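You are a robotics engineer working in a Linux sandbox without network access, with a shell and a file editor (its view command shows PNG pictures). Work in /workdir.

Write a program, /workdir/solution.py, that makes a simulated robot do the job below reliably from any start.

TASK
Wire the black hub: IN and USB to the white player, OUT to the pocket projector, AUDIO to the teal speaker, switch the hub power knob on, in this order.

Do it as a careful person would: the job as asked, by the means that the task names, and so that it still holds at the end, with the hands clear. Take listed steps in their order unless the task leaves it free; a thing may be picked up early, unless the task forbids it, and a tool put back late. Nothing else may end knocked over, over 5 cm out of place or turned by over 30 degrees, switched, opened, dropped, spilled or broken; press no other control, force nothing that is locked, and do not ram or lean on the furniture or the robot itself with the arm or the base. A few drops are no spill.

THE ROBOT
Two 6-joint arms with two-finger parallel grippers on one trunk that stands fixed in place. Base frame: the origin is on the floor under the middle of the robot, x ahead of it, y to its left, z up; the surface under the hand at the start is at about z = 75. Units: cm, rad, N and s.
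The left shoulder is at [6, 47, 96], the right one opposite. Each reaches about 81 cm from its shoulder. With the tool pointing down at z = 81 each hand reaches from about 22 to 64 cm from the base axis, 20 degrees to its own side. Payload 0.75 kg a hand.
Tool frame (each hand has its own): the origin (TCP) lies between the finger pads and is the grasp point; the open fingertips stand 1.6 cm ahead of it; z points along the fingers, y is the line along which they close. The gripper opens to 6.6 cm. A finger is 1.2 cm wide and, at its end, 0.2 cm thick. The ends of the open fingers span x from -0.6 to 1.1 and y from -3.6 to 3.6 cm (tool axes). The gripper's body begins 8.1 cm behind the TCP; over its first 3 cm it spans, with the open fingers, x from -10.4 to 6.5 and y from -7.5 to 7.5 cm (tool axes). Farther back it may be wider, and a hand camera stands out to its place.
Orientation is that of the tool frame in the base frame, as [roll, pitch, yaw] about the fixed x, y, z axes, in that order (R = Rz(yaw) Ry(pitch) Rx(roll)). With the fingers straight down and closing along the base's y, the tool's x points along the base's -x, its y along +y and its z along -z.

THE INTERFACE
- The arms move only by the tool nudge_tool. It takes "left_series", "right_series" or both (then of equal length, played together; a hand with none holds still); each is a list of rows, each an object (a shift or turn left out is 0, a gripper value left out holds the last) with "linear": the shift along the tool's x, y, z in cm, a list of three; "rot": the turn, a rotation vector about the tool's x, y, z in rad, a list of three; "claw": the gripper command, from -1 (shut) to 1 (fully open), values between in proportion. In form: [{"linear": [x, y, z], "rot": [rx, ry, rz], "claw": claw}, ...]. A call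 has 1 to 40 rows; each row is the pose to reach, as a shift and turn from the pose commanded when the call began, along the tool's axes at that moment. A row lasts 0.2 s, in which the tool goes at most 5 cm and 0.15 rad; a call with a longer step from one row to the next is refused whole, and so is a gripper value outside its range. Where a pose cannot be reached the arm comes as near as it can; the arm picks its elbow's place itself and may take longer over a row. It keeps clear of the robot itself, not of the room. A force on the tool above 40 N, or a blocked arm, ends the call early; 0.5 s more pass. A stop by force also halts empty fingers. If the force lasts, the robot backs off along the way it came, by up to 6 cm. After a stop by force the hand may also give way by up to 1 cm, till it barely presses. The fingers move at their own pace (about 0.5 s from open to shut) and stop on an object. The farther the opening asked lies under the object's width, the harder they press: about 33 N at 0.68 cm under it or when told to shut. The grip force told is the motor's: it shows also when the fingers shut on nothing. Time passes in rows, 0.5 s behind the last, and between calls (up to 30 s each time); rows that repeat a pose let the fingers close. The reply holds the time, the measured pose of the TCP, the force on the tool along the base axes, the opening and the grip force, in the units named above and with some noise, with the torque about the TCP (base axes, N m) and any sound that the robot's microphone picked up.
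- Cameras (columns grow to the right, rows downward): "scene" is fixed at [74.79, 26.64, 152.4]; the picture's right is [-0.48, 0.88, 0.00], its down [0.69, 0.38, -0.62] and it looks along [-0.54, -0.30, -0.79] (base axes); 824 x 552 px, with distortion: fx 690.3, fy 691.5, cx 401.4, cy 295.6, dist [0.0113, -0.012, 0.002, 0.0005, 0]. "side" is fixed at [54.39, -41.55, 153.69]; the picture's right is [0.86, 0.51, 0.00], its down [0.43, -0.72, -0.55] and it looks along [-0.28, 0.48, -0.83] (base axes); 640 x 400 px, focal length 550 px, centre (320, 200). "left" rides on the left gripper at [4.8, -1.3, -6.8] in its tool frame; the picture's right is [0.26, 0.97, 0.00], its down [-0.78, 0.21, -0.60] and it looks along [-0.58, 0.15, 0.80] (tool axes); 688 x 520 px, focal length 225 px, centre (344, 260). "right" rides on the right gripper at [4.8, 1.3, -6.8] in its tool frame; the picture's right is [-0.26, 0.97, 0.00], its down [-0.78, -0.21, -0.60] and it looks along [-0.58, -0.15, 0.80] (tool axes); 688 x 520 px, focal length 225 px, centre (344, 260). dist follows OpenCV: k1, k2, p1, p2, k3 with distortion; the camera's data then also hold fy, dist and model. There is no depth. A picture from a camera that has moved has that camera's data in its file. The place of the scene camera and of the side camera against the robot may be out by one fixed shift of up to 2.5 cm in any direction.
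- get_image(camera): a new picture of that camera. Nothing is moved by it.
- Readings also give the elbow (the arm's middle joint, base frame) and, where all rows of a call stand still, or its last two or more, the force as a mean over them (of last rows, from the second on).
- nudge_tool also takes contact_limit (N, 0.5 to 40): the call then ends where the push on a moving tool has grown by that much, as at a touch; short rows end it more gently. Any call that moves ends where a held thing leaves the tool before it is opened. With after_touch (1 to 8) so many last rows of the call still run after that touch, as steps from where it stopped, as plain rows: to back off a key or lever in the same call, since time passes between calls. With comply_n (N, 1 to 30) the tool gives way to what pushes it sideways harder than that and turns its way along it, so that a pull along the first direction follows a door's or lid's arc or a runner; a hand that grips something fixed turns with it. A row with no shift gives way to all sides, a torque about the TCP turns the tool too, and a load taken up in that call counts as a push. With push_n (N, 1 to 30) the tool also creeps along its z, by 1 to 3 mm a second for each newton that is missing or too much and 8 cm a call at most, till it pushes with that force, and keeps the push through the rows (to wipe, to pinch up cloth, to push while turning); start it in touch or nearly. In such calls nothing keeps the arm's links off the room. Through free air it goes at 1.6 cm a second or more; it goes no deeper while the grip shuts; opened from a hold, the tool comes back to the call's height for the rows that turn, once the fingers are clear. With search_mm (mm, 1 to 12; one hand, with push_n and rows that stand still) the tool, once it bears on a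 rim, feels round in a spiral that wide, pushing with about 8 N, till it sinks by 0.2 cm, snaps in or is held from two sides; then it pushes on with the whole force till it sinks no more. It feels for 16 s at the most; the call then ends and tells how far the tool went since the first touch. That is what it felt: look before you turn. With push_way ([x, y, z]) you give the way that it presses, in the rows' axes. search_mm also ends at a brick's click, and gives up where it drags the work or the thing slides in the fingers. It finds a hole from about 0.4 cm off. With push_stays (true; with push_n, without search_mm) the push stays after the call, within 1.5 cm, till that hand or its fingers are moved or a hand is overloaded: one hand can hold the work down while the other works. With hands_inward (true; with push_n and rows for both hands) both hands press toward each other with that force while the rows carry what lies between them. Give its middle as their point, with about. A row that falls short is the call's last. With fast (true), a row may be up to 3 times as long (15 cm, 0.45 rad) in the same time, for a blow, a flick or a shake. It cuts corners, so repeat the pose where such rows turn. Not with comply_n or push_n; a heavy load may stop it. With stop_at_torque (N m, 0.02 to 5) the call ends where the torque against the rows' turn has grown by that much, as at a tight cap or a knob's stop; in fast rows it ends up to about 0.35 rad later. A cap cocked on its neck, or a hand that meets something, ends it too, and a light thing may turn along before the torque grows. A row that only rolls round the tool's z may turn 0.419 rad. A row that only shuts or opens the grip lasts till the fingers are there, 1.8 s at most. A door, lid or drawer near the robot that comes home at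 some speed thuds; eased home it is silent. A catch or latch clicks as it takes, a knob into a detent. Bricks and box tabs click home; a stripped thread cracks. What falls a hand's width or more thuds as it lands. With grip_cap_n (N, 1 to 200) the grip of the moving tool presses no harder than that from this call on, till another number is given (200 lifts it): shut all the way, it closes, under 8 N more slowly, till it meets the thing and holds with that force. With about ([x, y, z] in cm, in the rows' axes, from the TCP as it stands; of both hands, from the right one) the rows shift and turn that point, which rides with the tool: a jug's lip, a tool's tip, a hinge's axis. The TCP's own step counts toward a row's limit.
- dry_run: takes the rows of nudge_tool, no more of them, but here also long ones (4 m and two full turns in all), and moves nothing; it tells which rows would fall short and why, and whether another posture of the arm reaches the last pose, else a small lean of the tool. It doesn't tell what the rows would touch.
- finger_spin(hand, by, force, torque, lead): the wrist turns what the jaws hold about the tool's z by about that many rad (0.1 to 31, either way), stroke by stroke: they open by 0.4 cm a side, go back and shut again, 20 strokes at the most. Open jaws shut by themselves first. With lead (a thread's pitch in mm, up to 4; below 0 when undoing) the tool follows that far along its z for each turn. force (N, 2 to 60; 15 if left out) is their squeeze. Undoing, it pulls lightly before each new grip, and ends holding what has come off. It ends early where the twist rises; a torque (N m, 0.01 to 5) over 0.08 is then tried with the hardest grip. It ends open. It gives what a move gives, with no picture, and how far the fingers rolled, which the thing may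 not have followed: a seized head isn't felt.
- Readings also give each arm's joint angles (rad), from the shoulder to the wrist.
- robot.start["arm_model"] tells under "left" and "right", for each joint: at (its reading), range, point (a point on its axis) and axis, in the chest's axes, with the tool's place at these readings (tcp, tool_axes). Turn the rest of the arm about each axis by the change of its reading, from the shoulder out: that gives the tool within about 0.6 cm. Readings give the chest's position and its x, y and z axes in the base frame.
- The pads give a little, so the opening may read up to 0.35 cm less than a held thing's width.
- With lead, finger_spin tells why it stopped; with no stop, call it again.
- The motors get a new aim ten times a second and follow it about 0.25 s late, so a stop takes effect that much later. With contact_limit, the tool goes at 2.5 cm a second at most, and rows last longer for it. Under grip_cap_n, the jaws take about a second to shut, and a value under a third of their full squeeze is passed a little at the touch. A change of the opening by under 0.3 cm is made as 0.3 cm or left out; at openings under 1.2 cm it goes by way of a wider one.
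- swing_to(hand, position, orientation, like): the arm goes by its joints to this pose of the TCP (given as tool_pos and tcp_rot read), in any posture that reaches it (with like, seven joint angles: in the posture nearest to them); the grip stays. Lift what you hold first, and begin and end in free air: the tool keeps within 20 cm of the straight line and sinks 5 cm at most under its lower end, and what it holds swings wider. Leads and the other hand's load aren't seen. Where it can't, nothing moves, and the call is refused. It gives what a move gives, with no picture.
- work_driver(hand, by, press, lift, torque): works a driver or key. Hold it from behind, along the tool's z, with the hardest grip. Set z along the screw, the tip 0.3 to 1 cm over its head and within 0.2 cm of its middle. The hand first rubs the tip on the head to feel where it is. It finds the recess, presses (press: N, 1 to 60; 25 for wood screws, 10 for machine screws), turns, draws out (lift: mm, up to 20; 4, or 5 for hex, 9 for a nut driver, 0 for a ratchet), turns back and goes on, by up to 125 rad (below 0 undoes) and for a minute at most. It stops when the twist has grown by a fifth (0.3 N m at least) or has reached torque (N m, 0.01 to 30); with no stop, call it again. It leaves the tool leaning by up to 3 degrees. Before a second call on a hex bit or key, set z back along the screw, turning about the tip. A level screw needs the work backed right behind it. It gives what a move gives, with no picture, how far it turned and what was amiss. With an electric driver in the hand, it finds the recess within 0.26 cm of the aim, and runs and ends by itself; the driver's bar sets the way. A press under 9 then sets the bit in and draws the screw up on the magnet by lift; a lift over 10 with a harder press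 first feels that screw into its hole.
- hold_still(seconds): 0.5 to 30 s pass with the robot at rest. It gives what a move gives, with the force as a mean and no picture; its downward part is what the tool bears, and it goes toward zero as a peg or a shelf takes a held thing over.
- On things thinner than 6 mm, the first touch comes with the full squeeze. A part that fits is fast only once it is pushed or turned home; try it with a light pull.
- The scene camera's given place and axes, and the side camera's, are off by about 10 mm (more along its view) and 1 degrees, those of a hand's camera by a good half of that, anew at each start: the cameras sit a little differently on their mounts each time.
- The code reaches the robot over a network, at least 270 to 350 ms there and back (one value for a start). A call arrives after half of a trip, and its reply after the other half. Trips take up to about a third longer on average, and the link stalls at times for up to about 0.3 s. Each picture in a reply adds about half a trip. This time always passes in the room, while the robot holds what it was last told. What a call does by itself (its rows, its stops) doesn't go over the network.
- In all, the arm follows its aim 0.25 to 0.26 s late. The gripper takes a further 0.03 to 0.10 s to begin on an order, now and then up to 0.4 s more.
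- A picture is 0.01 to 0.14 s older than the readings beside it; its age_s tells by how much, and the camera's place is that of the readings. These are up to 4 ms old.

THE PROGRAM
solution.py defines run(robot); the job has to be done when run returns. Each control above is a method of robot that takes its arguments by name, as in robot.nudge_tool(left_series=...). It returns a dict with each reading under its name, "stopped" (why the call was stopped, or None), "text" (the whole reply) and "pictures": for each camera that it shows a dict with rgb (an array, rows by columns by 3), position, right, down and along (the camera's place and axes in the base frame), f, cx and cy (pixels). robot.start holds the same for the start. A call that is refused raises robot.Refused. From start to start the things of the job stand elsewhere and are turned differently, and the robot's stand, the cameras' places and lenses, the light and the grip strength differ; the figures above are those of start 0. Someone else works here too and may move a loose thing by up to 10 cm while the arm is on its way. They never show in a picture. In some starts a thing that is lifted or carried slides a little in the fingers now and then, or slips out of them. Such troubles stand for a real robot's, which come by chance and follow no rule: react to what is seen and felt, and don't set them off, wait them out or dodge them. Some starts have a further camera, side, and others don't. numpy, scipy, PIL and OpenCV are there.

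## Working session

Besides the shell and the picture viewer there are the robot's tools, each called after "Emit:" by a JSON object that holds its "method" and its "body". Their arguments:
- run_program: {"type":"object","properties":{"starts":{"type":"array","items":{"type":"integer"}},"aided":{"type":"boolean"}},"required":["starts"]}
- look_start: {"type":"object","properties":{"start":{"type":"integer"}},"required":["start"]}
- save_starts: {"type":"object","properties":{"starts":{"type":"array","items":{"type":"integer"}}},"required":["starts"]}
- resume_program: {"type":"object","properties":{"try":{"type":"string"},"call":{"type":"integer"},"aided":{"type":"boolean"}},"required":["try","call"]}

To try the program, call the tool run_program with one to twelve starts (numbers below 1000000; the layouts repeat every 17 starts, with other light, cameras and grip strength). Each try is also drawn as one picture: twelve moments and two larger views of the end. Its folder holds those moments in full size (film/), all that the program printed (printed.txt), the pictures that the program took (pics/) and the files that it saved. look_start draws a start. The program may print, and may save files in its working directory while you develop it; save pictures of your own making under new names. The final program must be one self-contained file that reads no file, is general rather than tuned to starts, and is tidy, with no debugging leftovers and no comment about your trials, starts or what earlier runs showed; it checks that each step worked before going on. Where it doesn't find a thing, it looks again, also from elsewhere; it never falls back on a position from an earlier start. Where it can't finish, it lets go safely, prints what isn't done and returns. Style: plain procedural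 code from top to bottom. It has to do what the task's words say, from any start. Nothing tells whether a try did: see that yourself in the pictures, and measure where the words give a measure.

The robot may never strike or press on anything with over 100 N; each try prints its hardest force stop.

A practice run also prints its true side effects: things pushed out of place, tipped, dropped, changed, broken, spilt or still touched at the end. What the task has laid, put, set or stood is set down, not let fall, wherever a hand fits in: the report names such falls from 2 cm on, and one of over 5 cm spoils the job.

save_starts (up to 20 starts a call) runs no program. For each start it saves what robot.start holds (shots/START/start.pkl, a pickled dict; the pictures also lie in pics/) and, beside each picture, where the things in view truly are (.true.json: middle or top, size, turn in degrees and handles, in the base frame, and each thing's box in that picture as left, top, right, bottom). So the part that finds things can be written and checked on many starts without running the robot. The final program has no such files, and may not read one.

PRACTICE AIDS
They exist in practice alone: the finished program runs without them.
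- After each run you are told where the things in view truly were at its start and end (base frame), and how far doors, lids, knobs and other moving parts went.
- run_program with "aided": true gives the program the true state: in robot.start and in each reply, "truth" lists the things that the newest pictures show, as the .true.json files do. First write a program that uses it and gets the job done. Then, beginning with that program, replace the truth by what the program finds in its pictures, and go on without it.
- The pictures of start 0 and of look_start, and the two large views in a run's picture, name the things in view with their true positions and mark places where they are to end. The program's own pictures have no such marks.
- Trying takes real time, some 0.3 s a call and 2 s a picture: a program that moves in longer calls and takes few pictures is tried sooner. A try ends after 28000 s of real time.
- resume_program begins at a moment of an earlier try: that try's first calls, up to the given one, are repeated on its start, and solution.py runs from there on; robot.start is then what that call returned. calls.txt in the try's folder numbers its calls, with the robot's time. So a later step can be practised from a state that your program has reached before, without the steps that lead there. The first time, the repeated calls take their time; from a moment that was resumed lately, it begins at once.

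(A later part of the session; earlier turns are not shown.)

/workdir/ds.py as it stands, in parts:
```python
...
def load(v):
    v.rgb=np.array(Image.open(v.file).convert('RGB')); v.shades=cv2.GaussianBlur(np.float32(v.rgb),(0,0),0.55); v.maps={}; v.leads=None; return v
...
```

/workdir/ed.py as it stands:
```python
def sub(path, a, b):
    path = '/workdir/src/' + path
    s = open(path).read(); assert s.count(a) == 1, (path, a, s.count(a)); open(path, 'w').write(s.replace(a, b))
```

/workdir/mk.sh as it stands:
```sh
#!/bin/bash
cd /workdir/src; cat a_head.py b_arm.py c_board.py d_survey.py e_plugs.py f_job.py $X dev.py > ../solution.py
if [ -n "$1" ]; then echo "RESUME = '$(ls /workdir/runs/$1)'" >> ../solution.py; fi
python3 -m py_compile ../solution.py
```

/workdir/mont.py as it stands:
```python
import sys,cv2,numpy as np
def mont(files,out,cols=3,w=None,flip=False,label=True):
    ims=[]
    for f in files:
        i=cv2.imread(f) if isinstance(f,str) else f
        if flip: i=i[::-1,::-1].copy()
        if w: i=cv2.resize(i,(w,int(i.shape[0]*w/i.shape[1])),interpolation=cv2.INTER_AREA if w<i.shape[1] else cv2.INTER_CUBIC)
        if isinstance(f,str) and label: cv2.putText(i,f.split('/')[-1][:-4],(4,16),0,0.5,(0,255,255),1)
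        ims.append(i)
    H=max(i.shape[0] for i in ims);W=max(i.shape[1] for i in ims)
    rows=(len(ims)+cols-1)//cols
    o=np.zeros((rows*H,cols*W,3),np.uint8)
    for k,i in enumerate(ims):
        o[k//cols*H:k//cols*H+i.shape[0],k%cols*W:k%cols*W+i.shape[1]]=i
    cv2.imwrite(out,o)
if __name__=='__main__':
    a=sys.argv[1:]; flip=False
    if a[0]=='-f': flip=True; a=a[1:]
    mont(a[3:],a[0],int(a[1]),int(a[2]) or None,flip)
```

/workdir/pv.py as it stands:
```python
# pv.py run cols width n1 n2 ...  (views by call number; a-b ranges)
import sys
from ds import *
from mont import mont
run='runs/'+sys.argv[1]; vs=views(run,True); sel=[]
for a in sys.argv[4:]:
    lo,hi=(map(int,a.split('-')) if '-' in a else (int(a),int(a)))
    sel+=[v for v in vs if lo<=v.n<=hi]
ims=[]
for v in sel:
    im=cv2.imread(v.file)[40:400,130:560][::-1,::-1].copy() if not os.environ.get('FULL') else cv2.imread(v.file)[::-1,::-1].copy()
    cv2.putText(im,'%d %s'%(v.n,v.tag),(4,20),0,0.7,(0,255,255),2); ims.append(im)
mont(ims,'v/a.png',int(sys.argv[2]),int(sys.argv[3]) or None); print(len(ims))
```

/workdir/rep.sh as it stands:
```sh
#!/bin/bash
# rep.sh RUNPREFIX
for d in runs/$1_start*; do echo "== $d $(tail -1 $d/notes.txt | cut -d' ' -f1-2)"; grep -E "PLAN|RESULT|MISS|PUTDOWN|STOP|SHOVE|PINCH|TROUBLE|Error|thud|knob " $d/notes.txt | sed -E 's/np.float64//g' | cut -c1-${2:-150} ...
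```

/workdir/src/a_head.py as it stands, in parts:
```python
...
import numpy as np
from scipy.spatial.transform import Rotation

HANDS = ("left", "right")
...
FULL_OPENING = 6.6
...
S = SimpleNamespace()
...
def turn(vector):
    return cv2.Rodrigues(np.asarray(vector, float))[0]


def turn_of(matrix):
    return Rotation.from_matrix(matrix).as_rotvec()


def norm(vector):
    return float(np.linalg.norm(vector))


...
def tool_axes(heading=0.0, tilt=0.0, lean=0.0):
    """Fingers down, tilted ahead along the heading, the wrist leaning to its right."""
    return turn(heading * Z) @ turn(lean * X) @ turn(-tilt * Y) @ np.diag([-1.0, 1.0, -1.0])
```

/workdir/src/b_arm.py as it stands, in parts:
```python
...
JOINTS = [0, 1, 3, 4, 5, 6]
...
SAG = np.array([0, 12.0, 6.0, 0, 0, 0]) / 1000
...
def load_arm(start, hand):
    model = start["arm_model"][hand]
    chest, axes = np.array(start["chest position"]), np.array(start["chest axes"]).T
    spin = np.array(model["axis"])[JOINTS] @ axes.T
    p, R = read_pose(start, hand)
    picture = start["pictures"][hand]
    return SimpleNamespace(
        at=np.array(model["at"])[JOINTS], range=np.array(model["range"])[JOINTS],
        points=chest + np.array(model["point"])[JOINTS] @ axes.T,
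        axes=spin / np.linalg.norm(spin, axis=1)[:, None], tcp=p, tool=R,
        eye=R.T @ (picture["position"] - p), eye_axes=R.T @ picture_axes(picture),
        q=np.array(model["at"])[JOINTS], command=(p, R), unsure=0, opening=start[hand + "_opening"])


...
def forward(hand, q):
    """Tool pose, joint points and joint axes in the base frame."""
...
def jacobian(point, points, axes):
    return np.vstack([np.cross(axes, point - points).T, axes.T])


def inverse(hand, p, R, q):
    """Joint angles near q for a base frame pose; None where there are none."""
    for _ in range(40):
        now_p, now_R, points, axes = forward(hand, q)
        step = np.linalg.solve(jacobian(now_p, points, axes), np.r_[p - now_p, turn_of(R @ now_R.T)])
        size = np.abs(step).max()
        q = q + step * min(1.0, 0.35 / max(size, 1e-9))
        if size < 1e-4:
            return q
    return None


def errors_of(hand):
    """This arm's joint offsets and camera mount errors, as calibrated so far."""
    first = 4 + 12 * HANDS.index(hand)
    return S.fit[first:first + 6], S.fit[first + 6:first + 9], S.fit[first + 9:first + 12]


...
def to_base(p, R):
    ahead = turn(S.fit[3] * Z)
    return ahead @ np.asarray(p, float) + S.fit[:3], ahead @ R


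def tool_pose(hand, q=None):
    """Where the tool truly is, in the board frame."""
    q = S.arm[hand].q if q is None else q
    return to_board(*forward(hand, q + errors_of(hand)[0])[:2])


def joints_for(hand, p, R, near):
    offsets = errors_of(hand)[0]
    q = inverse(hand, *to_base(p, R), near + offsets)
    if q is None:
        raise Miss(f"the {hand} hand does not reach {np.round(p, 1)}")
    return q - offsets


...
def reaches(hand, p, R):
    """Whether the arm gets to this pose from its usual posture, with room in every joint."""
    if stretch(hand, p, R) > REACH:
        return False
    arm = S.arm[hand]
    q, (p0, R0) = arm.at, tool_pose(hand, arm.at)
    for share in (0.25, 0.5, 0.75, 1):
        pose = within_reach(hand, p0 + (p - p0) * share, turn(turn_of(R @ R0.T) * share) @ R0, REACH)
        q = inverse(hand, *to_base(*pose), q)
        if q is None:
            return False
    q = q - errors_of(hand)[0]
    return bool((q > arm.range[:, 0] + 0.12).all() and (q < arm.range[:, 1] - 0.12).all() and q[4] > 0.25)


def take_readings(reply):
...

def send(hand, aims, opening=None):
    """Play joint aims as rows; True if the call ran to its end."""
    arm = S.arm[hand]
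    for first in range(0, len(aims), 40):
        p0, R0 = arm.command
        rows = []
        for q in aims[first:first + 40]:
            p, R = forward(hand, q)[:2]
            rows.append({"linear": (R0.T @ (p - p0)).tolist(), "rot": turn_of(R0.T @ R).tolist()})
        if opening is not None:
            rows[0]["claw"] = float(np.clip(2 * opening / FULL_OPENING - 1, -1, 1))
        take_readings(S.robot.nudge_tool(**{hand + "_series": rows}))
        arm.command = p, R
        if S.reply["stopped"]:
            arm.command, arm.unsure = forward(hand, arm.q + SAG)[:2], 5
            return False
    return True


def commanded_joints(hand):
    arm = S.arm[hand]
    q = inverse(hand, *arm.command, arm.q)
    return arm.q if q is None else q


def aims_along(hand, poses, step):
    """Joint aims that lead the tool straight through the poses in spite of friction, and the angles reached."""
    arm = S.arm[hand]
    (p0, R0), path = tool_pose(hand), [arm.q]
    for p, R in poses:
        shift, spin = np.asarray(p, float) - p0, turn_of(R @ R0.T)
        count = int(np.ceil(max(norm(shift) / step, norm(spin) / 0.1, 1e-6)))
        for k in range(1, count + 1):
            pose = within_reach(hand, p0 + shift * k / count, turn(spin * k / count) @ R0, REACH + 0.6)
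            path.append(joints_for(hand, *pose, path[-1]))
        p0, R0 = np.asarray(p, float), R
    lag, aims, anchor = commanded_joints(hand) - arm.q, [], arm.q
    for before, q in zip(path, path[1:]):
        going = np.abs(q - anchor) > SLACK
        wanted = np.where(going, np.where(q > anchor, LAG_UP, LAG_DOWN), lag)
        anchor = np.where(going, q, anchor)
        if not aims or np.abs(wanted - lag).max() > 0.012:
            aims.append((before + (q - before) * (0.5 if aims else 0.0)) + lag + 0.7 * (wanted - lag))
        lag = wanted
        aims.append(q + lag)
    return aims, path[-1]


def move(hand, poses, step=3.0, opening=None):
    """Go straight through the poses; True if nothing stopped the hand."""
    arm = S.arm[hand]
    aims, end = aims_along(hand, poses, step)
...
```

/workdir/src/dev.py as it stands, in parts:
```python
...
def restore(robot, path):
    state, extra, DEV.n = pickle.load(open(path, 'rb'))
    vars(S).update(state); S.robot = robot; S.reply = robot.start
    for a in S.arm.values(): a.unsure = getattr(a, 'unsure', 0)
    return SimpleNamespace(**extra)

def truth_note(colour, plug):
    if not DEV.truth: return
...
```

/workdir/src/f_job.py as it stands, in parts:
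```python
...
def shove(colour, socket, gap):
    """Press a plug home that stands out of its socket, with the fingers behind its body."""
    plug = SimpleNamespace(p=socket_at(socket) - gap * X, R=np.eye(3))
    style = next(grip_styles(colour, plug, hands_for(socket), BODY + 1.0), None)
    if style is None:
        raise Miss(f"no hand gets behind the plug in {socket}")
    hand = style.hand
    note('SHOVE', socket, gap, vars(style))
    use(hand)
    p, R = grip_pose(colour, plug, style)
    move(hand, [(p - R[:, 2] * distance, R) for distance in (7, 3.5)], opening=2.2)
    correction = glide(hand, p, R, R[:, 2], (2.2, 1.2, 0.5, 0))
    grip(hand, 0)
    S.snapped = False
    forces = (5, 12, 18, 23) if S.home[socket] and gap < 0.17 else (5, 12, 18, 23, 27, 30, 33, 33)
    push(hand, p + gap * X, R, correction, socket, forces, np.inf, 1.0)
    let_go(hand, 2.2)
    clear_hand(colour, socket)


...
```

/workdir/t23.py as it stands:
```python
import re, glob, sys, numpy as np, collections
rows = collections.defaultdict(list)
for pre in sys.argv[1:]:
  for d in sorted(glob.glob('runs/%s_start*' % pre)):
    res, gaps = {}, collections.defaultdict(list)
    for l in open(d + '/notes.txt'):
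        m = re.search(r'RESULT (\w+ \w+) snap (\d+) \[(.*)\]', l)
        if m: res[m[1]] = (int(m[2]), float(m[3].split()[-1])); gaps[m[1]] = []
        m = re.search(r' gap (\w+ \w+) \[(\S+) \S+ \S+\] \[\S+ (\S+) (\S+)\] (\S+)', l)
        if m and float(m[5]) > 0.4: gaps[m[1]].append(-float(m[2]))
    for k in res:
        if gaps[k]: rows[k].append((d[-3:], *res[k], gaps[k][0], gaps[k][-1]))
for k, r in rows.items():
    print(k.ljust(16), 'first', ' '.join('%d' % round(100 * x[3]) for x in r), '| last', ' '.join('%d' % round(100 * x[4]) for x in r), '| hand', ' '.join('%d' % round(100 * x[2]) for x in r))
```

```bash
cd /workdir && awk '/RESULT hub OUT/{f=1} f' runs/017_start229/notes.txt | cut -c1-190 | head -40; echo; grep -B6 -A8 STOPPED runs/017_start236/notes.txt | cut -c1-190; python3 t23.py 017; grep -h SHOVE runs/017_start*/notes.txt | cut -c1-60
```

```text
239 402s RESULT hub OUT snap 18 [0.76 0.72 0.71 0.47 0.32 -0.03 -0.14]
242 407s MARK blue
245 411s register 6 31
245 411s off [-0.02 -0.02 0.01] [0.03 0.02 -0.02]
245 411s gap hub OUT [0.03 0.02 -0.04] [-0.36 1.51 -0.15] 0.99 || est-true [0.28 0.02 -0.09] yaw 0 tilt 88
245 411s MARK blue
247 414s register 5 15
247 414s off [0 0 0.02] [-0.08 0.02 0.04]
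247 414s search blue ([-7.46 -22.31 0.6] rpy [0 -0 -76] 0.46)
249 418s register 7 11
249 418s off [-0.02 -0 -0.01] [0.01 -0.06 -0.02]
251 421s register 7 16
251 421s off [-0.02 0 -0.03] [0.07 -0.07 0.01]
251 421s close blue ([-8.07 -22.34 1] rpy [89 -0 -84] 0.93 RAISED)
251 421s place 0 1.50 0.26 0
251 421s place 0 2.00 0.25 0
251 421s place 0 1.15 0.25 0
251 421s place 0 2.50 0.24 0
251 421s PLAN blue projector VIDEO direct right [25 0] 1.50 False ([-8.07 -22.34 1] rpy [89 -0 -84] 0.93 RAISED)
253 431s register 9 7
253 431s off [-0.01 -0.05 -0.03] [0.08 0.05 0.09]
253 431s near ([-8.07 -22.36 0.98] rpy [90 1 -84] 1.00 RAISED) moved [0 -0.02 -0.02] || est-true [0.16 -0.02 0.01] yaw 256 tilt 90
254 433s glide 2.20 [-0.05 0.25 0.15] [0 0 0]
255 435s glide 1.20 [0.01 0.09 -0] [0.02 -0.1 -0.06]
256 436s glide 0.50 [-0.16 0.09 -0.06] [0.02 -0.16 -0.06]
257 438s glide 0 [0.02 -0.08 -0.1] [0.11 -0.21 -0.02]
258 438s register 10 0
258 438s down ([-8.06 -22.37 1.01] rpy [90 0 -84] 1.00 RAISED) moved [0 -0.01 0.03] || est-true [0.15 -0.03 0.02] yaw 256 tilt 90
260 440s register 10 0
260 440s gripped 1.08 prior [-1.1 0 1.42] fit [-1.12 0.1 1.47] [0.02 -0.06 0.1] 0.85 || est-true [0.16 -0.08 -0.03] yaw 266 tilt 90
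262 445s PUTDOWN [-10.62 -28.12 2.94] 0.00
263 449s TEXT right hand out of reach, approached as far as the arm can: row 15 (row 15: the arm can't take that pose from this posture; short by 1.0 cm and 0.07 rad)
263 449s MISS blue row 1 steps farther than a row can; nothing moved
263 449s MISS blue row 1 steps farther than a row can; nothing moved
263 449s MISS blue row 1 steps farther than a row can; nothing moved
263 449s MISS blue row 1 steps farther than a row can; nothing moved
263 449s MISS blue row 1 steps farther than a row can; nothing moved
263 449s MISS blue row 1 steps farther than a row can; nothing moved
263 449s MISS blue row 1 steps farther than a row can; nothing moved
263 449s MISS blue row 1 steps farther than a row can; nothing moved

411 660s press 5 0.00 [-0.1 0.01 -0.05] F [-7 -1 -1]
412 662s press 12 0.00 [-0.07 0.03 -0.05] F [-15 -1 -1]
413 663s press 18 0.00 [0.02 0.05 0.01] F [-23 -1 -1]
414 664s press 23 0.00 [0.03 0.05 -0] F [-27 -2 -0]
415 666s press 27 0.00 [0.03 0.07 -0.01] F [-33 -0 -2]
416 667s press 30 0.00 [0.05 0.08 -0.02] F [-37 -3 -3]
417 668s STOPPED stopped in row 3 (right hand): the force on the tool passed its limit at 40 N (the readings are from after the stop); the commanded pose is now the measured one
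417 668s TEXT stops so far: 1, the hardest at 40 N
417 668s TEXT stopped in row 3 (right hand): the force on the tool passed its limit at 40 N (the readings are from after the stop); the commanded pose is now the measured one
417 668s press 33 0.00 [-0.03 0.13 -0.03] F [-41 -4 -2]
417 668s RESULT speaker AUDIO NO 33 [0.13 0.1 0.07 -0.02 -0.03 -0.03 -0.05 0.03]
418 670s TEXT stops so far: 1, the hardest at 40 N
419 672s TEXT stops so far: 1, the hardest at 40 N
419 672s unsure 5 [-1.21 -12.25 2.9 -10.01 -6.51 2.38]
420 673s TEXT stops so far: 1, the hardest at 40 N
hub IN           first 4 -1 0 -1 0 -3 3 1 5 -2 1 -2 | last 9 2 -1 1 2 -3 4 0 4 9 0 -10 | hand 4 -3 2 -5 8 -2 8 -7 -5 -2 -25 0
player VIDEO     first -1 0 -2 1 -3 0 -1 -3 -2 -2 -2 -1 | last -2 3 4 2 0 0 9 -2 -2 2 2 5 | hand -1 -24 0 0 -7 -5 -1 3 -7 0 -13 -1
hub USB          first 2 0 -3 -2 0 0 1 0 1 -1 3 -1 | last 4 3 0 0 1 0 0 2 4 1 4 -1 | hand 1 -3 -7 -2 3 0 -1 0 -4 0 1 0
player USB       first 1 -2 4 1 1 2 -4 0 -4 -2 -3 1 | last -6 0 0 2 -3 2 -1 -2 -4 -2 -2 2 | hand 1 -17 10 1 0 0 -6 5 -4 -5 -33 -1
hub OUT          first 7 -3 -1 -4 5 -3 2 6 0 4 -2 -1 | last 8 1 5 2 6 -3 3 6 7 9 3 1 | hand -2 -14 -8 -17 12 -14 17 7 -1 -1 -3 -7
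projector VIDEO  first 0 0 -1 2 0 2 2 -1 -1 1 1 | last 1 3 3 4 3 5 2 1 -2 1 2 | hand -9 -8 -8 0 -3 -33 -4 -8 -6 -7 -2
hub AUDIO        first 4 0 -2 2 1 1 7 1 4 3 6 | last 2 -1 1 1 4 -2 7 2 4 3 -1 | hand -12 -4 -11 -6 -21 -16 -14 -2 -5 -10 -22
speaker AUDIO    first -4 7 12 -3 4 8 5 -2 -4 5 17 | last -3 7 4 -1 4 4 5 -3 -3 3 9 | hand -35 -101 -8 -25 -12 -22 -15 -12 -11 -30 -5
414 664s SHOVE speaker AUDIO 0.12 {'hand': 'right', 'tilt': 
397 658s SHOVE speaker AUDIO 0.27 {'hand': 'right', 'tilt': 
384 613s SHOVE speaker AUDIO 0.30 {'hand': 'right', 'tilt': 
386 617s SHOVE speaker AUDIO 0.65 {'hand': 'right', 'tilt': 
381 605s SHOVE hub IN 0.11 {'hand': 'left', 'tilt': np.float
404 649s SHOVE speaker AUDIO 0.17 {'hand': 'right', 'tilt': 
```

```bash
cd /workdir && python3 - <<'EOF'
import pickle, numpy as np
np.set_printoptions(precision=3, suppress=True, linewidth=160)
D = pickle.load(open('runs/017_start229/dev.pkl', 'rb'))
print(D['arm']['right']['range'].T)
for k in range(259, min(266, len(D['calls']))):
    name, kw, r = D['calls'][k]
    rows = kw.get('right_series', [])
    print(k + 1, name, len(rows), r.get('right_joint angles'), r.get('right_tool_pos'), r.get('right_tcp_rot'), r.get('stopped'))
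    if k + 1 == 263:
        print(r['text'][-900:])
        for row in rows: print(np.array(row['linear']), np.array(row['rot']))
print(D['arm']['right']['q'], D['arm']['right']['command'][0])
EOF
tail -22 runs/017_start229/notes.txt | cut -c1-160 | tail -12
```

```text
[[-3.054 -1.815  0.035 -3.054 -1.833 -3.054]
 [ 3.054  1.222  3.107  3.054  2.199  3.054]]
260 get_image 0 None None None None
261 nudge_tool 11 [0.92, 0.7, 0.0, 1.3, -0.279, 1.443, 2.517] [37.91, -14.07, 84.23] [3.114, 0.403, 1.618] None
262 nudge_tool 5 [0.953, 0.644, 0.0, 1.358, -0.269, 1.443, 2.543] [35.97, -13.9, 85.45] [3.11, 0.398, 1.622] None
263 nudge_tool 24 [0.702, 0.072, 0.0, 2.396, -0.513, 0.03, 1.667] [35.9, -22.15, 86.11] [2.541, 0.258, 2.602] None
s: 449.3
left_tool_pos: [23.69, 36.89, 100.16]
left_tcp_rot: [3.112, 0.009, 3.11]
left_force: [-0.4, -0.7, 0.2]
left_ft_torque: [-0.01, 0.0, 0.02]
left_opening: 1.98
left_grasp_force: 0.0
left_joint angles: [0.548, -0.496, 0.0, 2.238, -0.031, 1.408, 0.522]
left_elbow: [-1.71, 51.71, 125.2]
right_tool_pos: [35.9, -22.15, 86.11]
right_tcp_rot: [2.541, 0.258, 2.602]
right_force: [2.0, 1.0, -1.3]
right_ft_torque: [-0.07, 0.03, -0.02]
right_opening: 1.08
right_grasp_force: 33.0
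right_joint angles: [0.702, 0.072, 0.0, 2.396, -0.513, 0.03, 1.667]
right_elbow: [12.19, -41.8, 125.48]
right hand out of reach, approached as far as the arm can: row 15 (row 15: the arm can't take that pose from this posture; short by 1.0 cm and 0.07 rad)
right joints allow a turn about the tool's z of: [2.269, -4.887]
chest position: [-0.0, -0.01, 95.99]
chest axes: [[1.0, 0.0, 0.0], [0.0, 1.0, 0.0], [0.0, 0.0, 1.0]]
[ 0.035 -0.041  0.236] [-0.004 -0.001 -0.005]
[-0.543 -0.109  0.552] [-0.068  0.032 -0.076]
[-1.135 -0.161  0.766] [-0.131  0.065 -0.144]
[-1.886 -0.054  1.052] [-0.193  0.097 -0.206]
[-2.476 -0.113  1.266] [-0.256  0.13  -0.274]
[-3.067 -0.174  1.479] [-0.319  0.163 -0.342]
[-3.657 -0.236  1.692] [-0.382  0.196 -0.409]
[-4.247 -0.299  1.904] [-0.445  0.229 -0.477]
[-4.838 -0.363  2.115] [-0.509  0.262 -0.544]
[-5.429 -0.427  2.325] [-0.572  0.295 -0.612]
[-6.022 -0.489  2.532] [-0.636  0.328 -0.679]
[-6.616 -0.547  2.736] [-0.699  0.361 -0.746]
[-7.214 -0.597  2.936] [-0.762  0.394 -0.81 ]
[-7.9   -0.522  3.132] [-0.83   0.42  -0.873]
[-8.794 -0.66   3.75 ] [-0.871  0.436 -0.942]
[-9.354 -0.74   3.999] [-0.931  0.469 -1.011]
[-9.439 -0.963  4.815] [-0.942  0.49  -1.053]
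[-9.647 -1.091  5.182] [-0.966  0.509 -1.088]
[-9.179 -1.166  6.358] [-0.964  0.511 -1.085]
[-8.706 -1.256  7.538] [-0.963  0.511 -1.086]
[-8.233 -1.34   8.714] [-0.963  0.512 -1.087]
[-7.759 -1.42   9.887] [-0.962  0.513 -1.087]
[-7.423 -1.068 10.215] [-0.972  0.511 -1.086]
[-7.155 -0.932 10.706] [-0.976  0.51  -1.085]
264 nudge_tool 1 [0.7, 0.07, 0.0, 2.398, -0.468, 0.03, 1.62] [35.85, -22.23, 86.14] [2.541, 0.258, 2.604] None
[ 0.7    0.069  2.398 -0.478  0.03   1.629] [ 35.935 -24.423  79.127]
263 449s MISS blue row 1 steps farther than a row can; nothing moved
263 449s MISS blue row 1 steps farther than a row can; nothing moved
263 449s MISS blue row 1 steps farther than a row can; nothing moved
263 449s MISS blue row 1 steps farther than a row can; nothing moved
263 449s TROUBLE Traceback (most recent call last):
  File "solution.py", line 1383, in run
    connect(colour, socket)
    ~~~~~~~^^^^^^^^^^^^^^^^
  File "solution.py", line 1285, in connect
    raise Trouble(f"no plug went into {socket}")
<run_path>.Trouble: no plug went into projector VIDEO
```

```bash
cd /workdir && awk '/PLAN green speaker/{f=1} f' runs/017_start236/notes.txt | grep -vE "register|off |stops so far|glide" | cut -c1-170 | head -40; for s in 223 224 225 230 233 234 235; do grep -E "RESULT speaker|SHOVE speaker|gap speaker" runs/017_start$s/notes.txt | cut -c1-110 | sed "s/^/$s /"; done; python3 - <<'EOF'
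import pickle, glob, numpy as np
np.set_printoptions(precision=2, suppress=True, linewidth=160)
Q = {'left': [], 'right': []}
for d in glob.glob('/workdir/runs/01[57]_start*'):
    D = pickle.load(open(d + '/dev.pkl', 'rb'))
    for n, kw, r in D['calls']:
        for h in Q:
            if h + '_series' in kw: Q[h].append(r[h + '_joint angles'])
for h in Q:
    q = np.array(Q[h])[:, [0, 1, 3, 4, 5, 6]]
    print(h); print(np.percentile(q, [0, 0.1, 1, 99, 99.9, 100], axis=0))
EOF
```

```text
365 589s PLAN green speaker AUDIO direct right [25 0] 2.00 False ([-14.43 -24.89 0.59] rpy [-0 -0 -85] 0.96)
367 597s near ([-14.45 -24.88 0.61] rpy [-0 -1 -85] 1.00) moved [-0.03 0.01 0.02] || est-true [0.11 0.12 -0] yaw -85 tilt 90
372 604s down ([-14.42 -24.88 0.63] rpy [-0 -1 -85] 1.00) moved [0.03 -0 0.01] || est-true [0.14 0.12 0] yaw -85 tilt 90
374 605s gripped 1.05 prior [-1.4 -0 2.14] fit [-1.38 -0.03 2.12] [0.01 -0.08 -0.27] 0.70 || est-true [0.18 0.15 0] yaw -85 tilt 90
376 609s held [-0 0.01 -0] [0 -0 0.1] 0.71 [0.01 0.01 -0.01] [0 -0.2 0.2] 0.71 
378 613s held [0.01 -0.02 -0] [-0 0.2 -0.4] 0.63 [0.06 -0.03 -0.05] [0 0.1 -0.4] 0.64 
380 616s held [0.01 -0.01 0.02] [0 -0.4 -0.3] 0.67 [0.1 -0.02 -0.03] [0 -0.6 -0.2] 0.67 
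392 631s press 3 0.00 [-1.07 0.07 -0] F [-5 -0 -1]
393 632s press 6 0.00 [-1.03 0.04 -0] F [-7 -0 -1]
394 634s press 9 0.00 [-0.86 0.01 0.09] F [-8 1 -2]
395 635s press 12 0.00 [-0.73 0 0.09] F [-15 -1 -2]
396 636s press 15 0.00 [-0.69 0.02 0.08] F [-19 -1 -2]
397 640s TEXT heard: snap
397 640s press 18 0.03 [-0.04 -0.01 0.05] F [-11 3 -6]
398 641s press 21 0.00 [0.05 0.04 0.04] F [-27 -1 -3]
398 641s RESULT speaker AUDIO snap 21 [1.09 1.07 1.03 0.86 0.73 0.69 0.04 -0.05]
401 646s MARK green
404 649s gap speaker AUDIO [-0.17 -0.02 0.05] [-0.01 -1.61 -0.4] 0.98 || est-true [0.19 -0.04 0] yaw 0 tilt 89
404 649s SHOVE speaker AUDIO 0.17 {'hand': 'right', 'tilt': np.float64(0.4363323129985824), 'lean': 0, 'back': 4.4, 'reversed': False}
411 660s press 5 0.00 [-0.1 0.01 -0.05] F [-7 -1 -1]
412 662s press 12 0.00 [-0.07 0.03 -0.05] F [-15 -1 -1]
413 663s press 18 0.00 [0.02 0.05 0.01] F [-23 -1 -1]
414 664s press 23 0.00 [0.03 0.05 -0] F [-27 -2 -0]
415 666s press 27 0.00 [0.03 0.07 -0.01] F [-33 -0 -2]
416 667s press 30 0.00 [0.05 0.08 -0.02] F [-37 -3 -3]
417 668s STOPPED stopped in row 3 (right hand): the force on the tool passed its limit at 40 N (the readings are from after the stop); the commanded pose is now the measu
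417 668s TEXT stopped in row 3 (right hand): the force on the tool passed its limit at 40 N (the readings are from after the stop); the commanded pose is now the measured
417 668s press 33 0.00 [-0.03 0.13 -0.03] F [-41 -4 -2]
417 668s RESULT speaker AUDIO NO 33 [0.13 0.1 0.07 -0.02 -0.03 -0.03 -0.05 0.03]
419 672s unsure 5 [-1.21 -12.25 2.9 -10.01 -6.51 2.38]
420 673s unsure 4 [-4.79 -8.71 14.69 11.41 -9.7 -7.11]
421 673s gap speaker AUDIO [-0.1 -0.02 0.04] [-0.01 -1.35 -0.6] 0.98 || est-true [0.16 -0.03 0.01] yaw 0 tilt 89
421 673s MARK red
422 677s unsure 3 [6.71 12.53 -22.52 -9.55 16.67 6.99]
423 677s gap hub IN [-0.05 0 -0.14] [-0.12 5.29 -0.62] 0.29 || est-true [0.21 -0.08 0.02] yaw -1 tilt 90
424 680s unsure 2 [-2.45 6.82 -13.36 -3.68 10.43 1.52]
425 680s gap hub IN [0.1 0.02 0.03] [0 0.04 -0.91] 0.98 || est-true [0.35 -0.06 0.03] yaw -1 tilt 90
425 680s MARK red
426 685s unsure 1 [-12.82 -12.17 -0.25 6.53 -11.75 -17.84]
428 688s gap player VIDEO [-0.05 0.03 -0.05] [-0.09 1.54 0.61] 1.00 || est-true [0.2 0.02 -0] yaw 1 tilt 90
223 367 595s RESULT speaker AUDIO NO 9 [1.38 1.39 1.4 1.39]
223 384 617s RESULT speaker AUDIO NO 9 [1.37 1.37 1.38 1.38]
223 407 651s RESULT speaker AUDIO snap 27 [1.25 1.16 1.08 0.95 0.8 0.67 0.66 0.11 0.05 -1.01]
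223 411 656s gap speaker AUDIO [-0.07 0.04 0.06] [0.02 -1.8 -0.7] 0.97 || est-true [0.19 0.03 0.01] yaw 180 tilt 9
223 429 692s gap speaker AUDIO [-0.07 0.03 0.04] [-0.03 -1.33 -0.61] 0.98 || est-true [0.19 0.01 0.01] yaw 180 til
224 408 657s RESULT speaker AUDIO snap 21 [1.06 1 0.97 0.72 0.59 0.54 -0.02 -0.08]
224 414 664s gap speaker AUDIO [-0.12 0.02 0.07] [0.02 -2.08 -1.12] 0.99 || est-true [0.24 0.01 0.01] yaw 180 tilt
224 414 664s SHOVE speaker AUDIO 0.12 {'hand': 'right', 'tilt': np.float64(0.4363323129985824), 'lean': 0, 'back':
224 424 680s RESULT speaker AUDIO NO 23 [0.05 0.04 -0.03 -0.09 -0.1]
224 430 687s gap speaker AUDIO [-0.08 0.03 0.04] [-0.03 -1.22 -0.77] 0.99 || est-true [0.18 0.02 0.01] yaw 180 til
224 448 722s gap speaker AUDIO [-0.04 0.01 0.06] [0.01 -1.79 -0.6] 0.98 || est-true [0.22 -0 0.01] yaw 180 tilt 91
225 396 627s RESULT speaker AUDIO NO 9 [1.34 1.35 1.35 1.35]
225 413 649s RESULT speaker AUDIO NO 9 [1.37 1.35 1.34 1.34]
225 435 679s RESULT speaker AUDIO snap 24 [1 0.95 0.91 0.7 0.61 0.52 0.49 -0.17 -0.25]
225 441 687s gap speaker AUDIO [0.03 0.07 0.09] [0.03 -2.79 -0.16] 0.98 || est-true [0.29 0.04 0.01] yaw 0 tilt 89
225 459 722s gap speaker AUDIO [0.01 0.06 0.07] [0.03 -2.25 -0.14] 0.98 || est-true [0.28 0.04 0.01] yaw 0 tilt 89
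230 377 605s RESULT speaker AUDIO NO 27 [1.1 1.05 0.91 0.87 0.73 0.59 0.57 0.01 -0.07 -0.22]
230 379 606s gap speaker AUDIO [-0.25 0.08 -0.05] [-0.09 1.12 0.38] 0.95 || est-true [0.21 0.04 -0.12] yaw 0 tilt 
230 384 613s gap speaker AUDIO [-0.3 0.01 0.03] [-0.02 -0.81 -0.53] 0.98 || est-true [0.16 -0.01 -0.09] yaw 0 tilt
230 384 613s SHOVE speaker AUDIO 0.30 {'hand': 'right', 'tilt': np.float64(0.4363323129985824), 'lean': 0, 'back':
230 394 630s RESULT speaker AUDIO snap 23 [0.16 0.13 0.08 -0.19 -0.22]
230 400 637s gap speaker AUDIO [-0.08 0.01 0.02] [0 -0.58 -0.43] 0.98 || est-true [0.18 -0.01 0] yaw 0 tilt 90
230 418 671s gap speaker AUDIO [-0.04 -0.02 0.03] [0.01 -0.96 -0.46] 0.99 || est-true [0.22 -0.04 0] yaw 0 tilt 90
233 374 592s RESULT speaker AUDIO snap 30 [0.92 0.89 0.83 0.61 0.5 0.42 0.31 0.23 0.09 0.01 -0.12]
233 380 600s gap speaker AUDIO [0.02 0.02 0.05] [-0.03 -1.62 -0.57] 0.99 || est-true [0.28 0.01 0.01] yaw 52 tilt 
233 398 634s gap speaker AUDIO [0.03 0.03 0.02] [-0.01 -0.51 -0.2] 0.99 || est-true [0.29 0.01 0] yaw 52 tilt 89
234 373 594s RESULT speaker AUDIO snap 21 [1.16 1.18 0.94 0.75 0.49 0.15 -0.1 -0.11]
234 379 602s gap speaker AUDIO [0.04 0.06 0.06] [-0.04 -1.58 -0.89] 0.97 || est-true [0.3 0.05 0.02] yaw 0 tilt 90
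234 413 660s gap speaker AUDIO [0.03 0.06 0.05] [-0.03 -1.3 -0.88] 0.99 || est-true [0.29 0.05 0.01] yaw 0 tilt 90
235 453 744s RESULT speaker AUDIO NO 9 [1.26 1.25 1.24 1.2]
235 476 776s RESULT speaker AUDIO snap 27 [1.2 1.2 1.17 0.93 0.72 0.62 0.6 -0.03 -0.09 -0.3]
235 482 783s gap speaker AUDIO [-0.05 0.05 0.07] [0.03 -2.25 -0.74] 0.96 || est-true [0.21 0.04 0.01] yaw 0 tilt 8
235 500 818s gap speaker AUDIO [-0.03 0.04 0.05] [0.03 -1.65 -0.73] 0.99 || est-true [0.23 0.03 0.01] yaw 0 tilt 8
left
[[ 0.04 -0.5   0.43 -1.28  0.27 -1.11]
 [ 0.19 -0.5   0.54 -1.08  0.31 -1.08]
 [ 0.35 -0.49  0.68 -0.89  0.38 -0.96]
 [ 1.02  1.07  2.31  0.39  1.64  2.7 ]
 [ 1.08  1.11  2.57  0.46  1.77  2.93]
 [ 1.12  1.15  2.59  0.48  1.86  2.93]]
right
[[ 0.05 -0.51  0.5  -1.61  0.03 -1.35]
 [ 0.16 -0.5   0.54 -1.54  0.24 -1.3 ]
 [ 0.37 -0.49  0.67 -0.69  0.36 -0.9 ]
 [ 1.04  1.08  2.3   0.72  1.72  2.76]
 [ 1.12  1.15  2.49  0.86  1.84  2.83]
 [ 1.13  1.16  2.57  0.89  1.94  2.85]]
```

```bash
cd /workdir && python3 - <<'EOF'
from ed import sub
sub('a_head.py', '''from scipy.spatial.transform import Rotation
''', '''from scipy.optimize import lsq_linear
from scipy.spatial.transform import Rotation
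''')
sub('b_arm.py', '''def inverse(hand, p, R, q):
    """Joint angles near q for a base frame pose; None where there are none."""
    for _ in range(40):
        now_p, now_R, points, axes = forward(hand, q)
        step = np.linalg.solve(jacobian(now_p, points, axes), np.r_[p - now_p, turn_of(R @ now_R.T)])
''', '''def inverse(hand, p, R, q, limits=None):
    """Joint angles near q for a base frame pose, or the best within the limits; None where there are none."""
    for _ in range(40):
        now_p, now_R, points, axes = forward(hand, q)
        rates, miss = jacobian(now_p, points, axes), np.r_[p - now_p, turn_of(R @ now_R.T)]
        step = np.linalg.solve(rates, miss) if limits is None else lsq_linear(rates, miss, tuple(limits - q), "bvls").x
''')
sub('b_arm.py', '''    offsets = errors_of(hand)[0]
    q = inverse(hand, *to_base(p, R), near + offsets)
''', '''    """Joint readings for a board frame pose; the tool is tilted where the wrist would else be too straight."""
    offsets = errors_of(hand)[0]
    q = inverse(hand, *to_base(p, R), near + offsets, S.arm[hand].limits + offsets)
''')
sub('b_arm.py', '''    picture = start["pictures"][hand]
    return SimpleNamespace(
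        at=np.array(model["at"])[JOINTS], range=np.array(model["range"])[JOINTS],
''', '''    picture = start["pictures"][hand]
    limits = np.array(model["range"])[JOINTS].T + [[0.04], [-0.04]]
    limits[:, 3], limits[0, 4] = (-2, 2), 0.2
    return SimpleNamespace(
        at=np.array(model["at"])[JOINTS], limits=limits,
''')
sub('b_arm.py', '''    return bool((q > arm.range[:, 0] + 0.12).all() and (q < arm.range[:, 1] - 0.12).all() and q[4] > 0.25)
''', '''    return bool((q > arm.limits[0] + 0.07).all() and (q < arm.limits[1] - 0.07).all())
''')
sub('b_arm.py', '''def send(hand, aims, opening=None):
    """Play joint aims as rows; True if the call ran to its end."""
    arm = S.arm[hand]
    for first in range(0, len(aims), 40):
        p0, R0 = arm.command
        rows = []
        for q in aims[first:first + 40]:
            p, R = forward(hand, q)[:2]
            rows.append({"linear": (R0.T @ (p - p0)).tolist(), "rot": turn_of(R0.T @ R).tolist()})
        if opening is not None:
            rows[0]["claw"] = float(np.clip(2 * opening / FULL_OPENING - 1, -1, 1))
        take_readings(S.robot.nudge_tool(**{hand + "_series": rows}))
        arm.command = p, R
        if S.reply["stopped"]:
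            arm.command, arm.unsure = forward(hand, arm.q + SAG)[:2], 5
            return False
    return True


def commanded_joints(hand):
    arm = S.arm[hand]
    q = inverse(hand, *arm.command, arm.q)
    return arm.q if q is None else q
''', '''def commanded_joints(hand):
    arm = S.arm[hand]
    q = inverse(hand, *arm.command, arm.q)
    return arm.q if q is None else q


def row_poses(hand, aims):
    """The poses of these joint aims, with more between them where a row would be too long."""
    poses, before = [S.arm[hand].command], commanded_joints(hand)
    for q in aims:
        (p0, R0), (p, R) = poses[-1], forward(hand, q)[:2]
        count = int(max(norm(p - p0) / 4.5, norm(turn_of(R @ R0.T)) / 0.135, np.abs(q - before).max() / 0.25)) + 1
        poses += [forward(hand, between)[:2] for between in np.linspace(before, q, count + 1)[1:]]
        before = q
    return poses[1:]


def send(hand, aims, opening=None):
    """Play joint aims as rows; True if they ran to their end."""
    arm, poses = S.arm[hand], row_poses(hand, aims)
    for first in range(0, len(poses), 40):
        (p0, R0), part = arm.command, poses[first:first + 40]
        rows = [{"linear": (R0.T @ (p - p0)).tolist(), "rot": turn_of(R0.T @ R).tolist()} for p, R in part]
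        if opening is not None:
            rows[0]["claw"] = float(np.clip(2 * opening / FULL_OPENING - 1, -1, 1))
        take_readings(S.robot.nudge_tool(**{hand + "_series": rows}))
        arm.command = part[-1]
        if S.reply["stopped"] or "out of reach" in S.reply["text"]:
            arm.command, arm.unsure = forward(hand, arm.q + SAG)[:2], 5
            return False
    return True
''')
sub('f_job.py', '''    forces = (5, 12, 18, 23) if S.home[socket] and gap < 0.17 else (5, 12, 18, 23, 27, 30, 33, 33)
''', '''    forces = (5, 12, 18, 23) if S.home[socket] and S.shoves == 1 else (5, 12, 18, 23, 27, 30, 33, 33)
''')
EOF
./mk.sh; grep -l "out of reach" runs/0*/notes.txt; grep -h "out of reach" runs/0*/notes.txt | cut -c1-200 | head; cat > t24.py <<'EOF'
import pickle, numpy as np, time
import solution as s
from types import SimpleNamespace as N
np.set_printoptions(precision=2, suppress=True, linewidth=160)
state, _, _ = pickle.load(open('runs/017_start229/mark_blue_245.pkl', 'rb'))
vars(s.S).update(state)
D = pickle.load(open('runs/017_start229/dev.pkl', 'rb'))
for h, a in s.S.arm.items():
    a.limits = a.range.T + [[0.04], [-0.04]]; a.limits[:, 3], a.limits[0, 4] = (-2, 2), 0.2
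a = s.S.arm['right']
a.q = np.array(D['calls'][261][2]['right_joint angles'])[s.JOINTS]; a.command = s.forward('right', a.q + s.SAG)[:2]
p0, R0 = s.tool_pose('right')
R = R0 @ s.turn([-0.976, 0.51, -1.085])
p = np.array([-10.62, -28.12, 2.94])
t = time.time()
aims, end = s.aims_along('right', [(p + 7.9 * s.Z, R), (p + 1.5 * s.Z, R)], 1.5)
print(time.time() - t)
for q in aims: print(q, s.tool_pose('right', q)[0])
ps = s.row_poses('right', aims)
print(len(aims), len(ps), max(s.norm(a[0] - b[0]) for a, b in zip(ps, ps[1:])), max(s.norm(s.turn_of(a[1] @ b[1].T)) for a, b in zip(ps, ps[1:])))
# random paths
rng = np.random.default_rng(0); bad = 0; worst = [0, 0]; t = time.time()
for k in range(300):
    poses = [(np.array([rng.uniform(-28, 0), rng.uniform(-44, 10), rng.uniform(2, 18)]), s.tool_axes(rng.uniform(-1.6, 1.6), rng.uniform(-0.2, 0.8), rng.uniform(-0.7, 0.7))) for _ in range(2)]
    try: aims, end = s.aims_along('right', poses, 3)
    except s.Miss as m: bad += 1; print(m); continue
    ps = [a.command] + s.row_poses('right', aims)
    worst = np.maximum(worst, [max(s.norm(a[0] - b[0]) for a, b in zip(ps, ps[1:])), max(s.norm(s.turn_of(a[1] @ b[1].T)) for a, b in zip(ps, ps[1:]))])
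print('bad', bad, 'worst', worst * [1, 100], time.time() - t)
EOF
python3 t24.py
```

```text
runs/017_start229/notes.txt
263 449s TEXT right hand out of reach, approached as far as the arm can: row 15 (row 15: the arm can't take that pose from this posture; short by 1.0 cm and 0.07 rad)
0.023370981216430664
[ 0.96  0.63  1.37 -0.27  1.44  2.54] [-10.78 -18.04  10.72]
[ 0.96  0.57  1.47 -0.3   1.34  2.49] [-10.75 -18.58  11.11]
[ 0.96  0.51  1.56 -0.33  1.23  2.44] [-10.76 -19.22  11.12]
[ 0.95  0.45  1.66 -0.36  1.13  2.39] [-10.59 -20.02  11.13]
[ 0.94  0.4   1.75 -0.38  1.03  2.34] [-10.6  -20.65  11.14]
[ 0.93  0.35  1.83 -0.41  0.93  2.29] [-10.61 -21.29  11.15]
[ 0.92  0.3   1.91 -0.44  0.83  2.24] [-10.62 -21.92  11.16]
[ 0.9   0.25  1.99 -0.46  0.72  2.18] [-10.63 -22.55  11.18]
[ 0.88  0.21  2.07 -0.47  0.62  2.11] [-10.64 -23.18  11.19]
[ 0.85  0.17  2.14 -0.48  0.51  2.03] [-10.65 -23.82  11.2 ]
[ 0.82  0.14  2.2  -0.47  0.41  1.93] [-10.69 -24.44  11.21]
[ 0.78  0.11  2.26 -0.42  0.3   1.78] [-10.69 -25.07  11.23]
[ 0.73  0.08  2.31 -0.26  0.2   1.53] [-10.67 -25.71  11.25]
[0.67 0.07 2.33 0.16 0.19 0.99] [-10.64 -26.37  11.27]
[0.59 0.06 2.37 0.92 0.19 0.11] [-10.63 -27.08  11.25]
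[ 0.55  0.05  2.43  1.44  0.21 -0.51] [-10.77 -27.64  11.24]
[ 0.52  0.07  2.44  1.51  0.26 -0.65] [-10.99 -28.06  10.49]
[ 0.48  0.09  2.45  1.58  0.31 -0.78] [-11.01 -28.38  10.28]
[ 0.48  0.13  2.45  1.74  0.32 -0.94] [-11.02 -28.39   9.01]
[ 0.48  0.18  2.46  1.88  0.33 -1.1 ] [-11.03 -28.4    7.75]
[ 0.48  0.22  2.46  2.    0.35 -1.22] [-11.04 -28.41   6.48]
[ 0.48  0.25  2.45  2.    0.35 -1.23] [-10.67 -28.22   6.08]
[ 0.47  0.27  2.44  2.    0.36 -1.24] [-10.52 -28.14   5.54]
[ 0.47  0.32  2.42  2.    0.38 -1.26] [-10.52 -28.14   4.26]
24 32 1.2842846072474576 0.10360788741474022
bad 0 worst [ 3.5  23.58] 11.024179220199585
```

```bash
cd /workdir && python3 - <<'EOF'
from ed import sub
s = open('/workdir/src/b_arm.py').read()
sub('b_arm.py', s[s.index('def row_poses('):s.index('def send(')], '''def row_poses(hand, aims):
    """The poses of these joint aims, with more between them where a row would be too long."""
    done, waiting = [commanded_joints(hand)], list(aims)
    while waiting:
        (p0, R0), (p, R) = forward(hand, done[-1])[:2], forward(hand, waiting[0])[:2]
        if norm(p - p0) > 4.8 or norm(turn_of(R @ R0.T)) > 0.145 or np.abs(waiting[0] - done[-1]).max() > 0.3:
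            waiting.insert(0, (done[-1] + waiting[0]) / 2)
        else:
            done.append(waiting.pop(0))
    return [forward(hand, q)[:2] for q in done[1:]]


''')
EOF
./mk.sh; python3 t24.py | tail -2; python3 pv.py 017_start229 4 400 245-260 >/dev/null; echo
```

```text
24 31 1.2842846072474576 0.10360788741474022
bad 0 worst [ 3.18 14.46] 11.503952503204346
```

View /workdir/v/a.png

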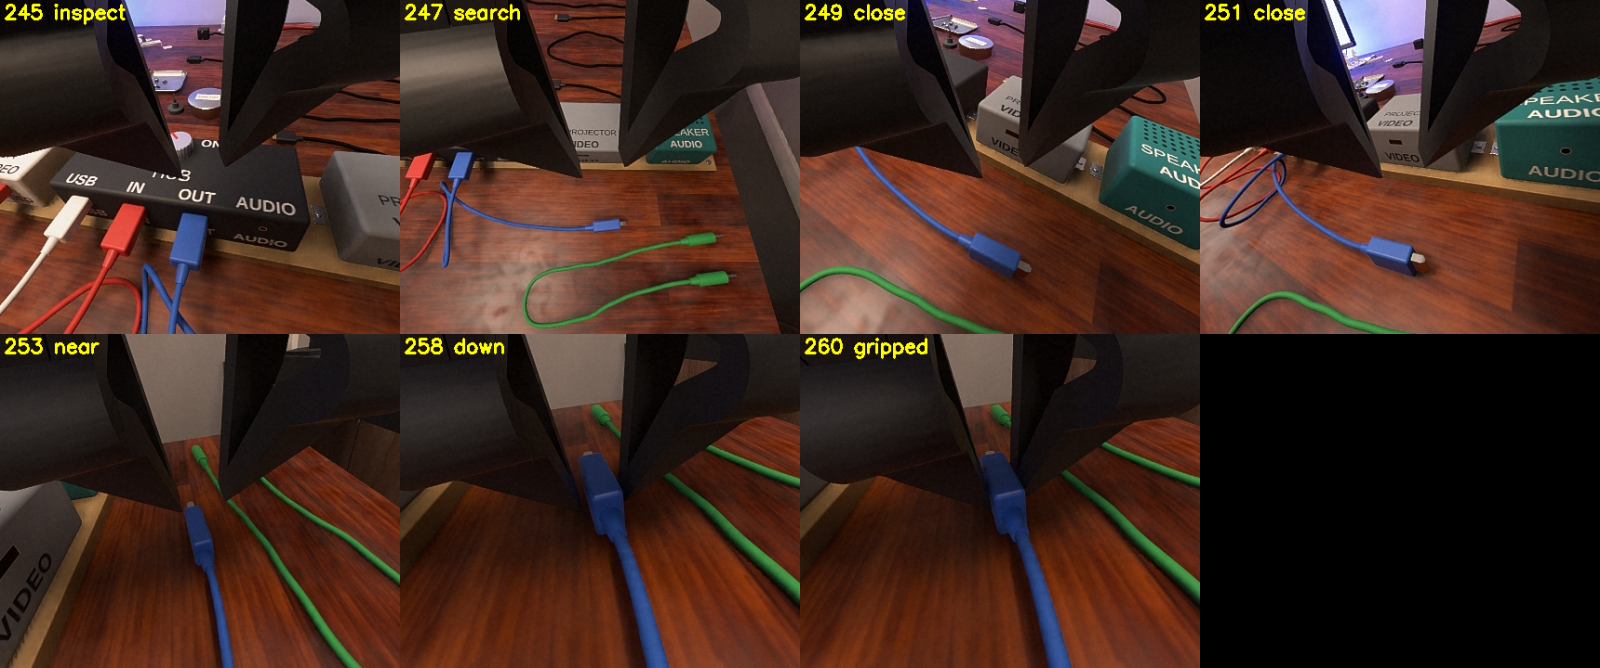

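```bash
cd /workdir && python3 - <<'EOF'
from ed import sub
sub('dev.py', "    for a in S.arm.values(): a.unsure = getattr(a, 'unsure', 0)\n", """    for a in S.arm.values():
        if not hasattr(a, 'limits'):
            a.limits = a.range.T + [[0.04], [-0.04]]; a.limits[:, 3], a.limits[0, 4] = (-2, 2), 0.2
""")
EOF
./mk.sh 017_start229/mark_blue_245.pkl; tail -1 solution.py
```

```text
RESUME = '/workdir/runs/017_start229/mark_blue_245.pkl'
```

Emit:
{"method": "resume_program", "body": {"try": "017_start229", "call": 245, "aided": true}}

```text
start 229: the program ran to its end; ended at 808 s after 219 calls; force stops 0; side effects: none; picture: runs/018_start229/film.png
truly, at the start (base frame, cm): red video lead middle [40.6, 17.0, 75.3]; red video plug middle [42.7, 29.8, 75.6], turned 0.0 degrees; red video plug middle [38.5, 29.8, 75.6], turned 0.0 degrees; white power lead middle [33.0, 15.6, 75.3]; white power plug middle [33.6, 28.6, 75.5], turned 7.0 degrees; white power plug middle [29.4, 28.1, 75.5], turned 7.0 degrees; blue video lead middle [41.3, -4.2, 75.3]; blue video plug middle [40.9, -17.2, 75.6], turned 169.0 degrees; blue video plug middle [36.8, -16.4, 75.6], turned 169.0 degrees; green audio lead middle [32.6, -16.4, 75.3]; green audio plug middle [37.1, -29.0, 75.6], turned -174.0 degrees; green audio plug middle [32.9, -29.4, 75.6], turned -174.0 degrees; hub power knob middle [52.0, 4.0, 82.0], turned to 0.0 degrees (shut 0.0, open 90.0); video lead plug middle [62.0, -7.0, 75.5], turned 0.0 degrees
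truly, at the end (base frame, cm): red video lead middle [38.4, 10.2, 78.0]; red video plug middle [45.0, 20.3, 79.6], turned -89.0 degrees; red video plug middle [45.0, 6.6, 79.6], turned -91.0 degrees; white power lead middle [33.8, 18.5, 77.6]; white power plug middle [45.0, 25.7, 79.6], turned -90.0 degrees; white power plug middle [45.0, 11.5, 79.6], turned -90.0 degrees; blue video lead middle [39.4, -2.6, 78.1]; blue video plug middle [45.0, -13.5, 79.6], turned 90.0 degrees; blue video plug middle [45.0, 1.5, 79.6], turned -89.0 degrees; green audio lead middle [35.8, -14.9, 77.7]; green audio plug middle [45.3, -26.5, 79.6], turned -90.0 degrees; green audio plug middle [45.3, -3.5, 79.6], turned -89.0 degrees; hub power knob middle [52.0, 4.0, 82.0], turned to 90.0 degrees (shut 0.0, open 90.0); yellow cloth middle [45.9, 65.7, 76.6], its own corners [[45.9, 75.2, 75.1], [40.9, 67.6, 75.1], [41.4, 59.1, 76.1], [53.3, 69.7, 75.3]], 32% lying open
truly, parts that move: hub power knob turns from 0 (shut) to 90 (open) degrees: 0 at the start, 0 to 90 on the way, 90 at the end
cpu 22
```

```bash
cd /workdir && ./rep.sh 018 170; grep "gap proj" runs/018*/notes.txt | cut -c1-150; python3 pv.py 018_start229 5 320 260-325 >/dev/null
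```

```text
== runs/018_start229 463 803s
251 421s PLAN blue projector VIDEO direct right [25 0] 1.50 False ([-8.08 -22.35 1.06] rpy [89 -1 -84] 0.92 RAISED)
262 446s PUTDOWN [-10.69 -26.99 2.94] 0.00
274 469s PLAN blue projector VIDEO direct right [25 0] 2.00 False ([-15.36 -27.53 1.67] rpy [-26 -13 -91] 0.86 RAISED)
282 488s PINCHED 2.16
290 501s PUTDOWN [-9.85 -17.1 2.25] -74.48
302 524s PLAN blue projector VIDEO direct right [18 0] 1.50 False ([-11.58 -20.23 1.76] rpy [5 -23 -100] 0.91 RAISED)
333 577s RESULT projector VIDEO snap 24 [0.9 0.8 0.73 0.7 0.67 0.57 0.45 -0.01 -0.04]
345 595s PLAN green hub AUDIO direct right [25 0] 1.50 False ([-13.74 -34.83 0.59] rpy [0 -0 -83] 0.93)
379 652s RESULT hub AUDIO snap 24 [1.11 1 0.88 0.82 0.68 0.46 0.33 0.28 -0.4]
391 671s PLAN green speaker AUDIO direct right [25 0] 1.50 False ([-12.48 -24.13 0.6] rpy [0 0 -84] 0.94)
426 730s RESULT speaker AUDIO snap 27 [1.23 1.22 1.06 0.94 0.67 0.53 0.49 0.04 -0.11 -0.25]
453 782s knob left [26 48.7] 45.36 [0]
463 803s knob left [26 48.7] -46.18 [90]
339 585s gap projector VIDEO [-0.01 0.01 -0.07] [-0.28 2.25 0.17] 0.99 || est-true [0.24 0.01 -0] yaw 180 tilt 90
446 767s gap projector VIDEO [-0.03 0 -0.06] [-0.34 2.09 0] 0.98 || est-true [0.23 0 0] yaw 180 tilt 90
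```

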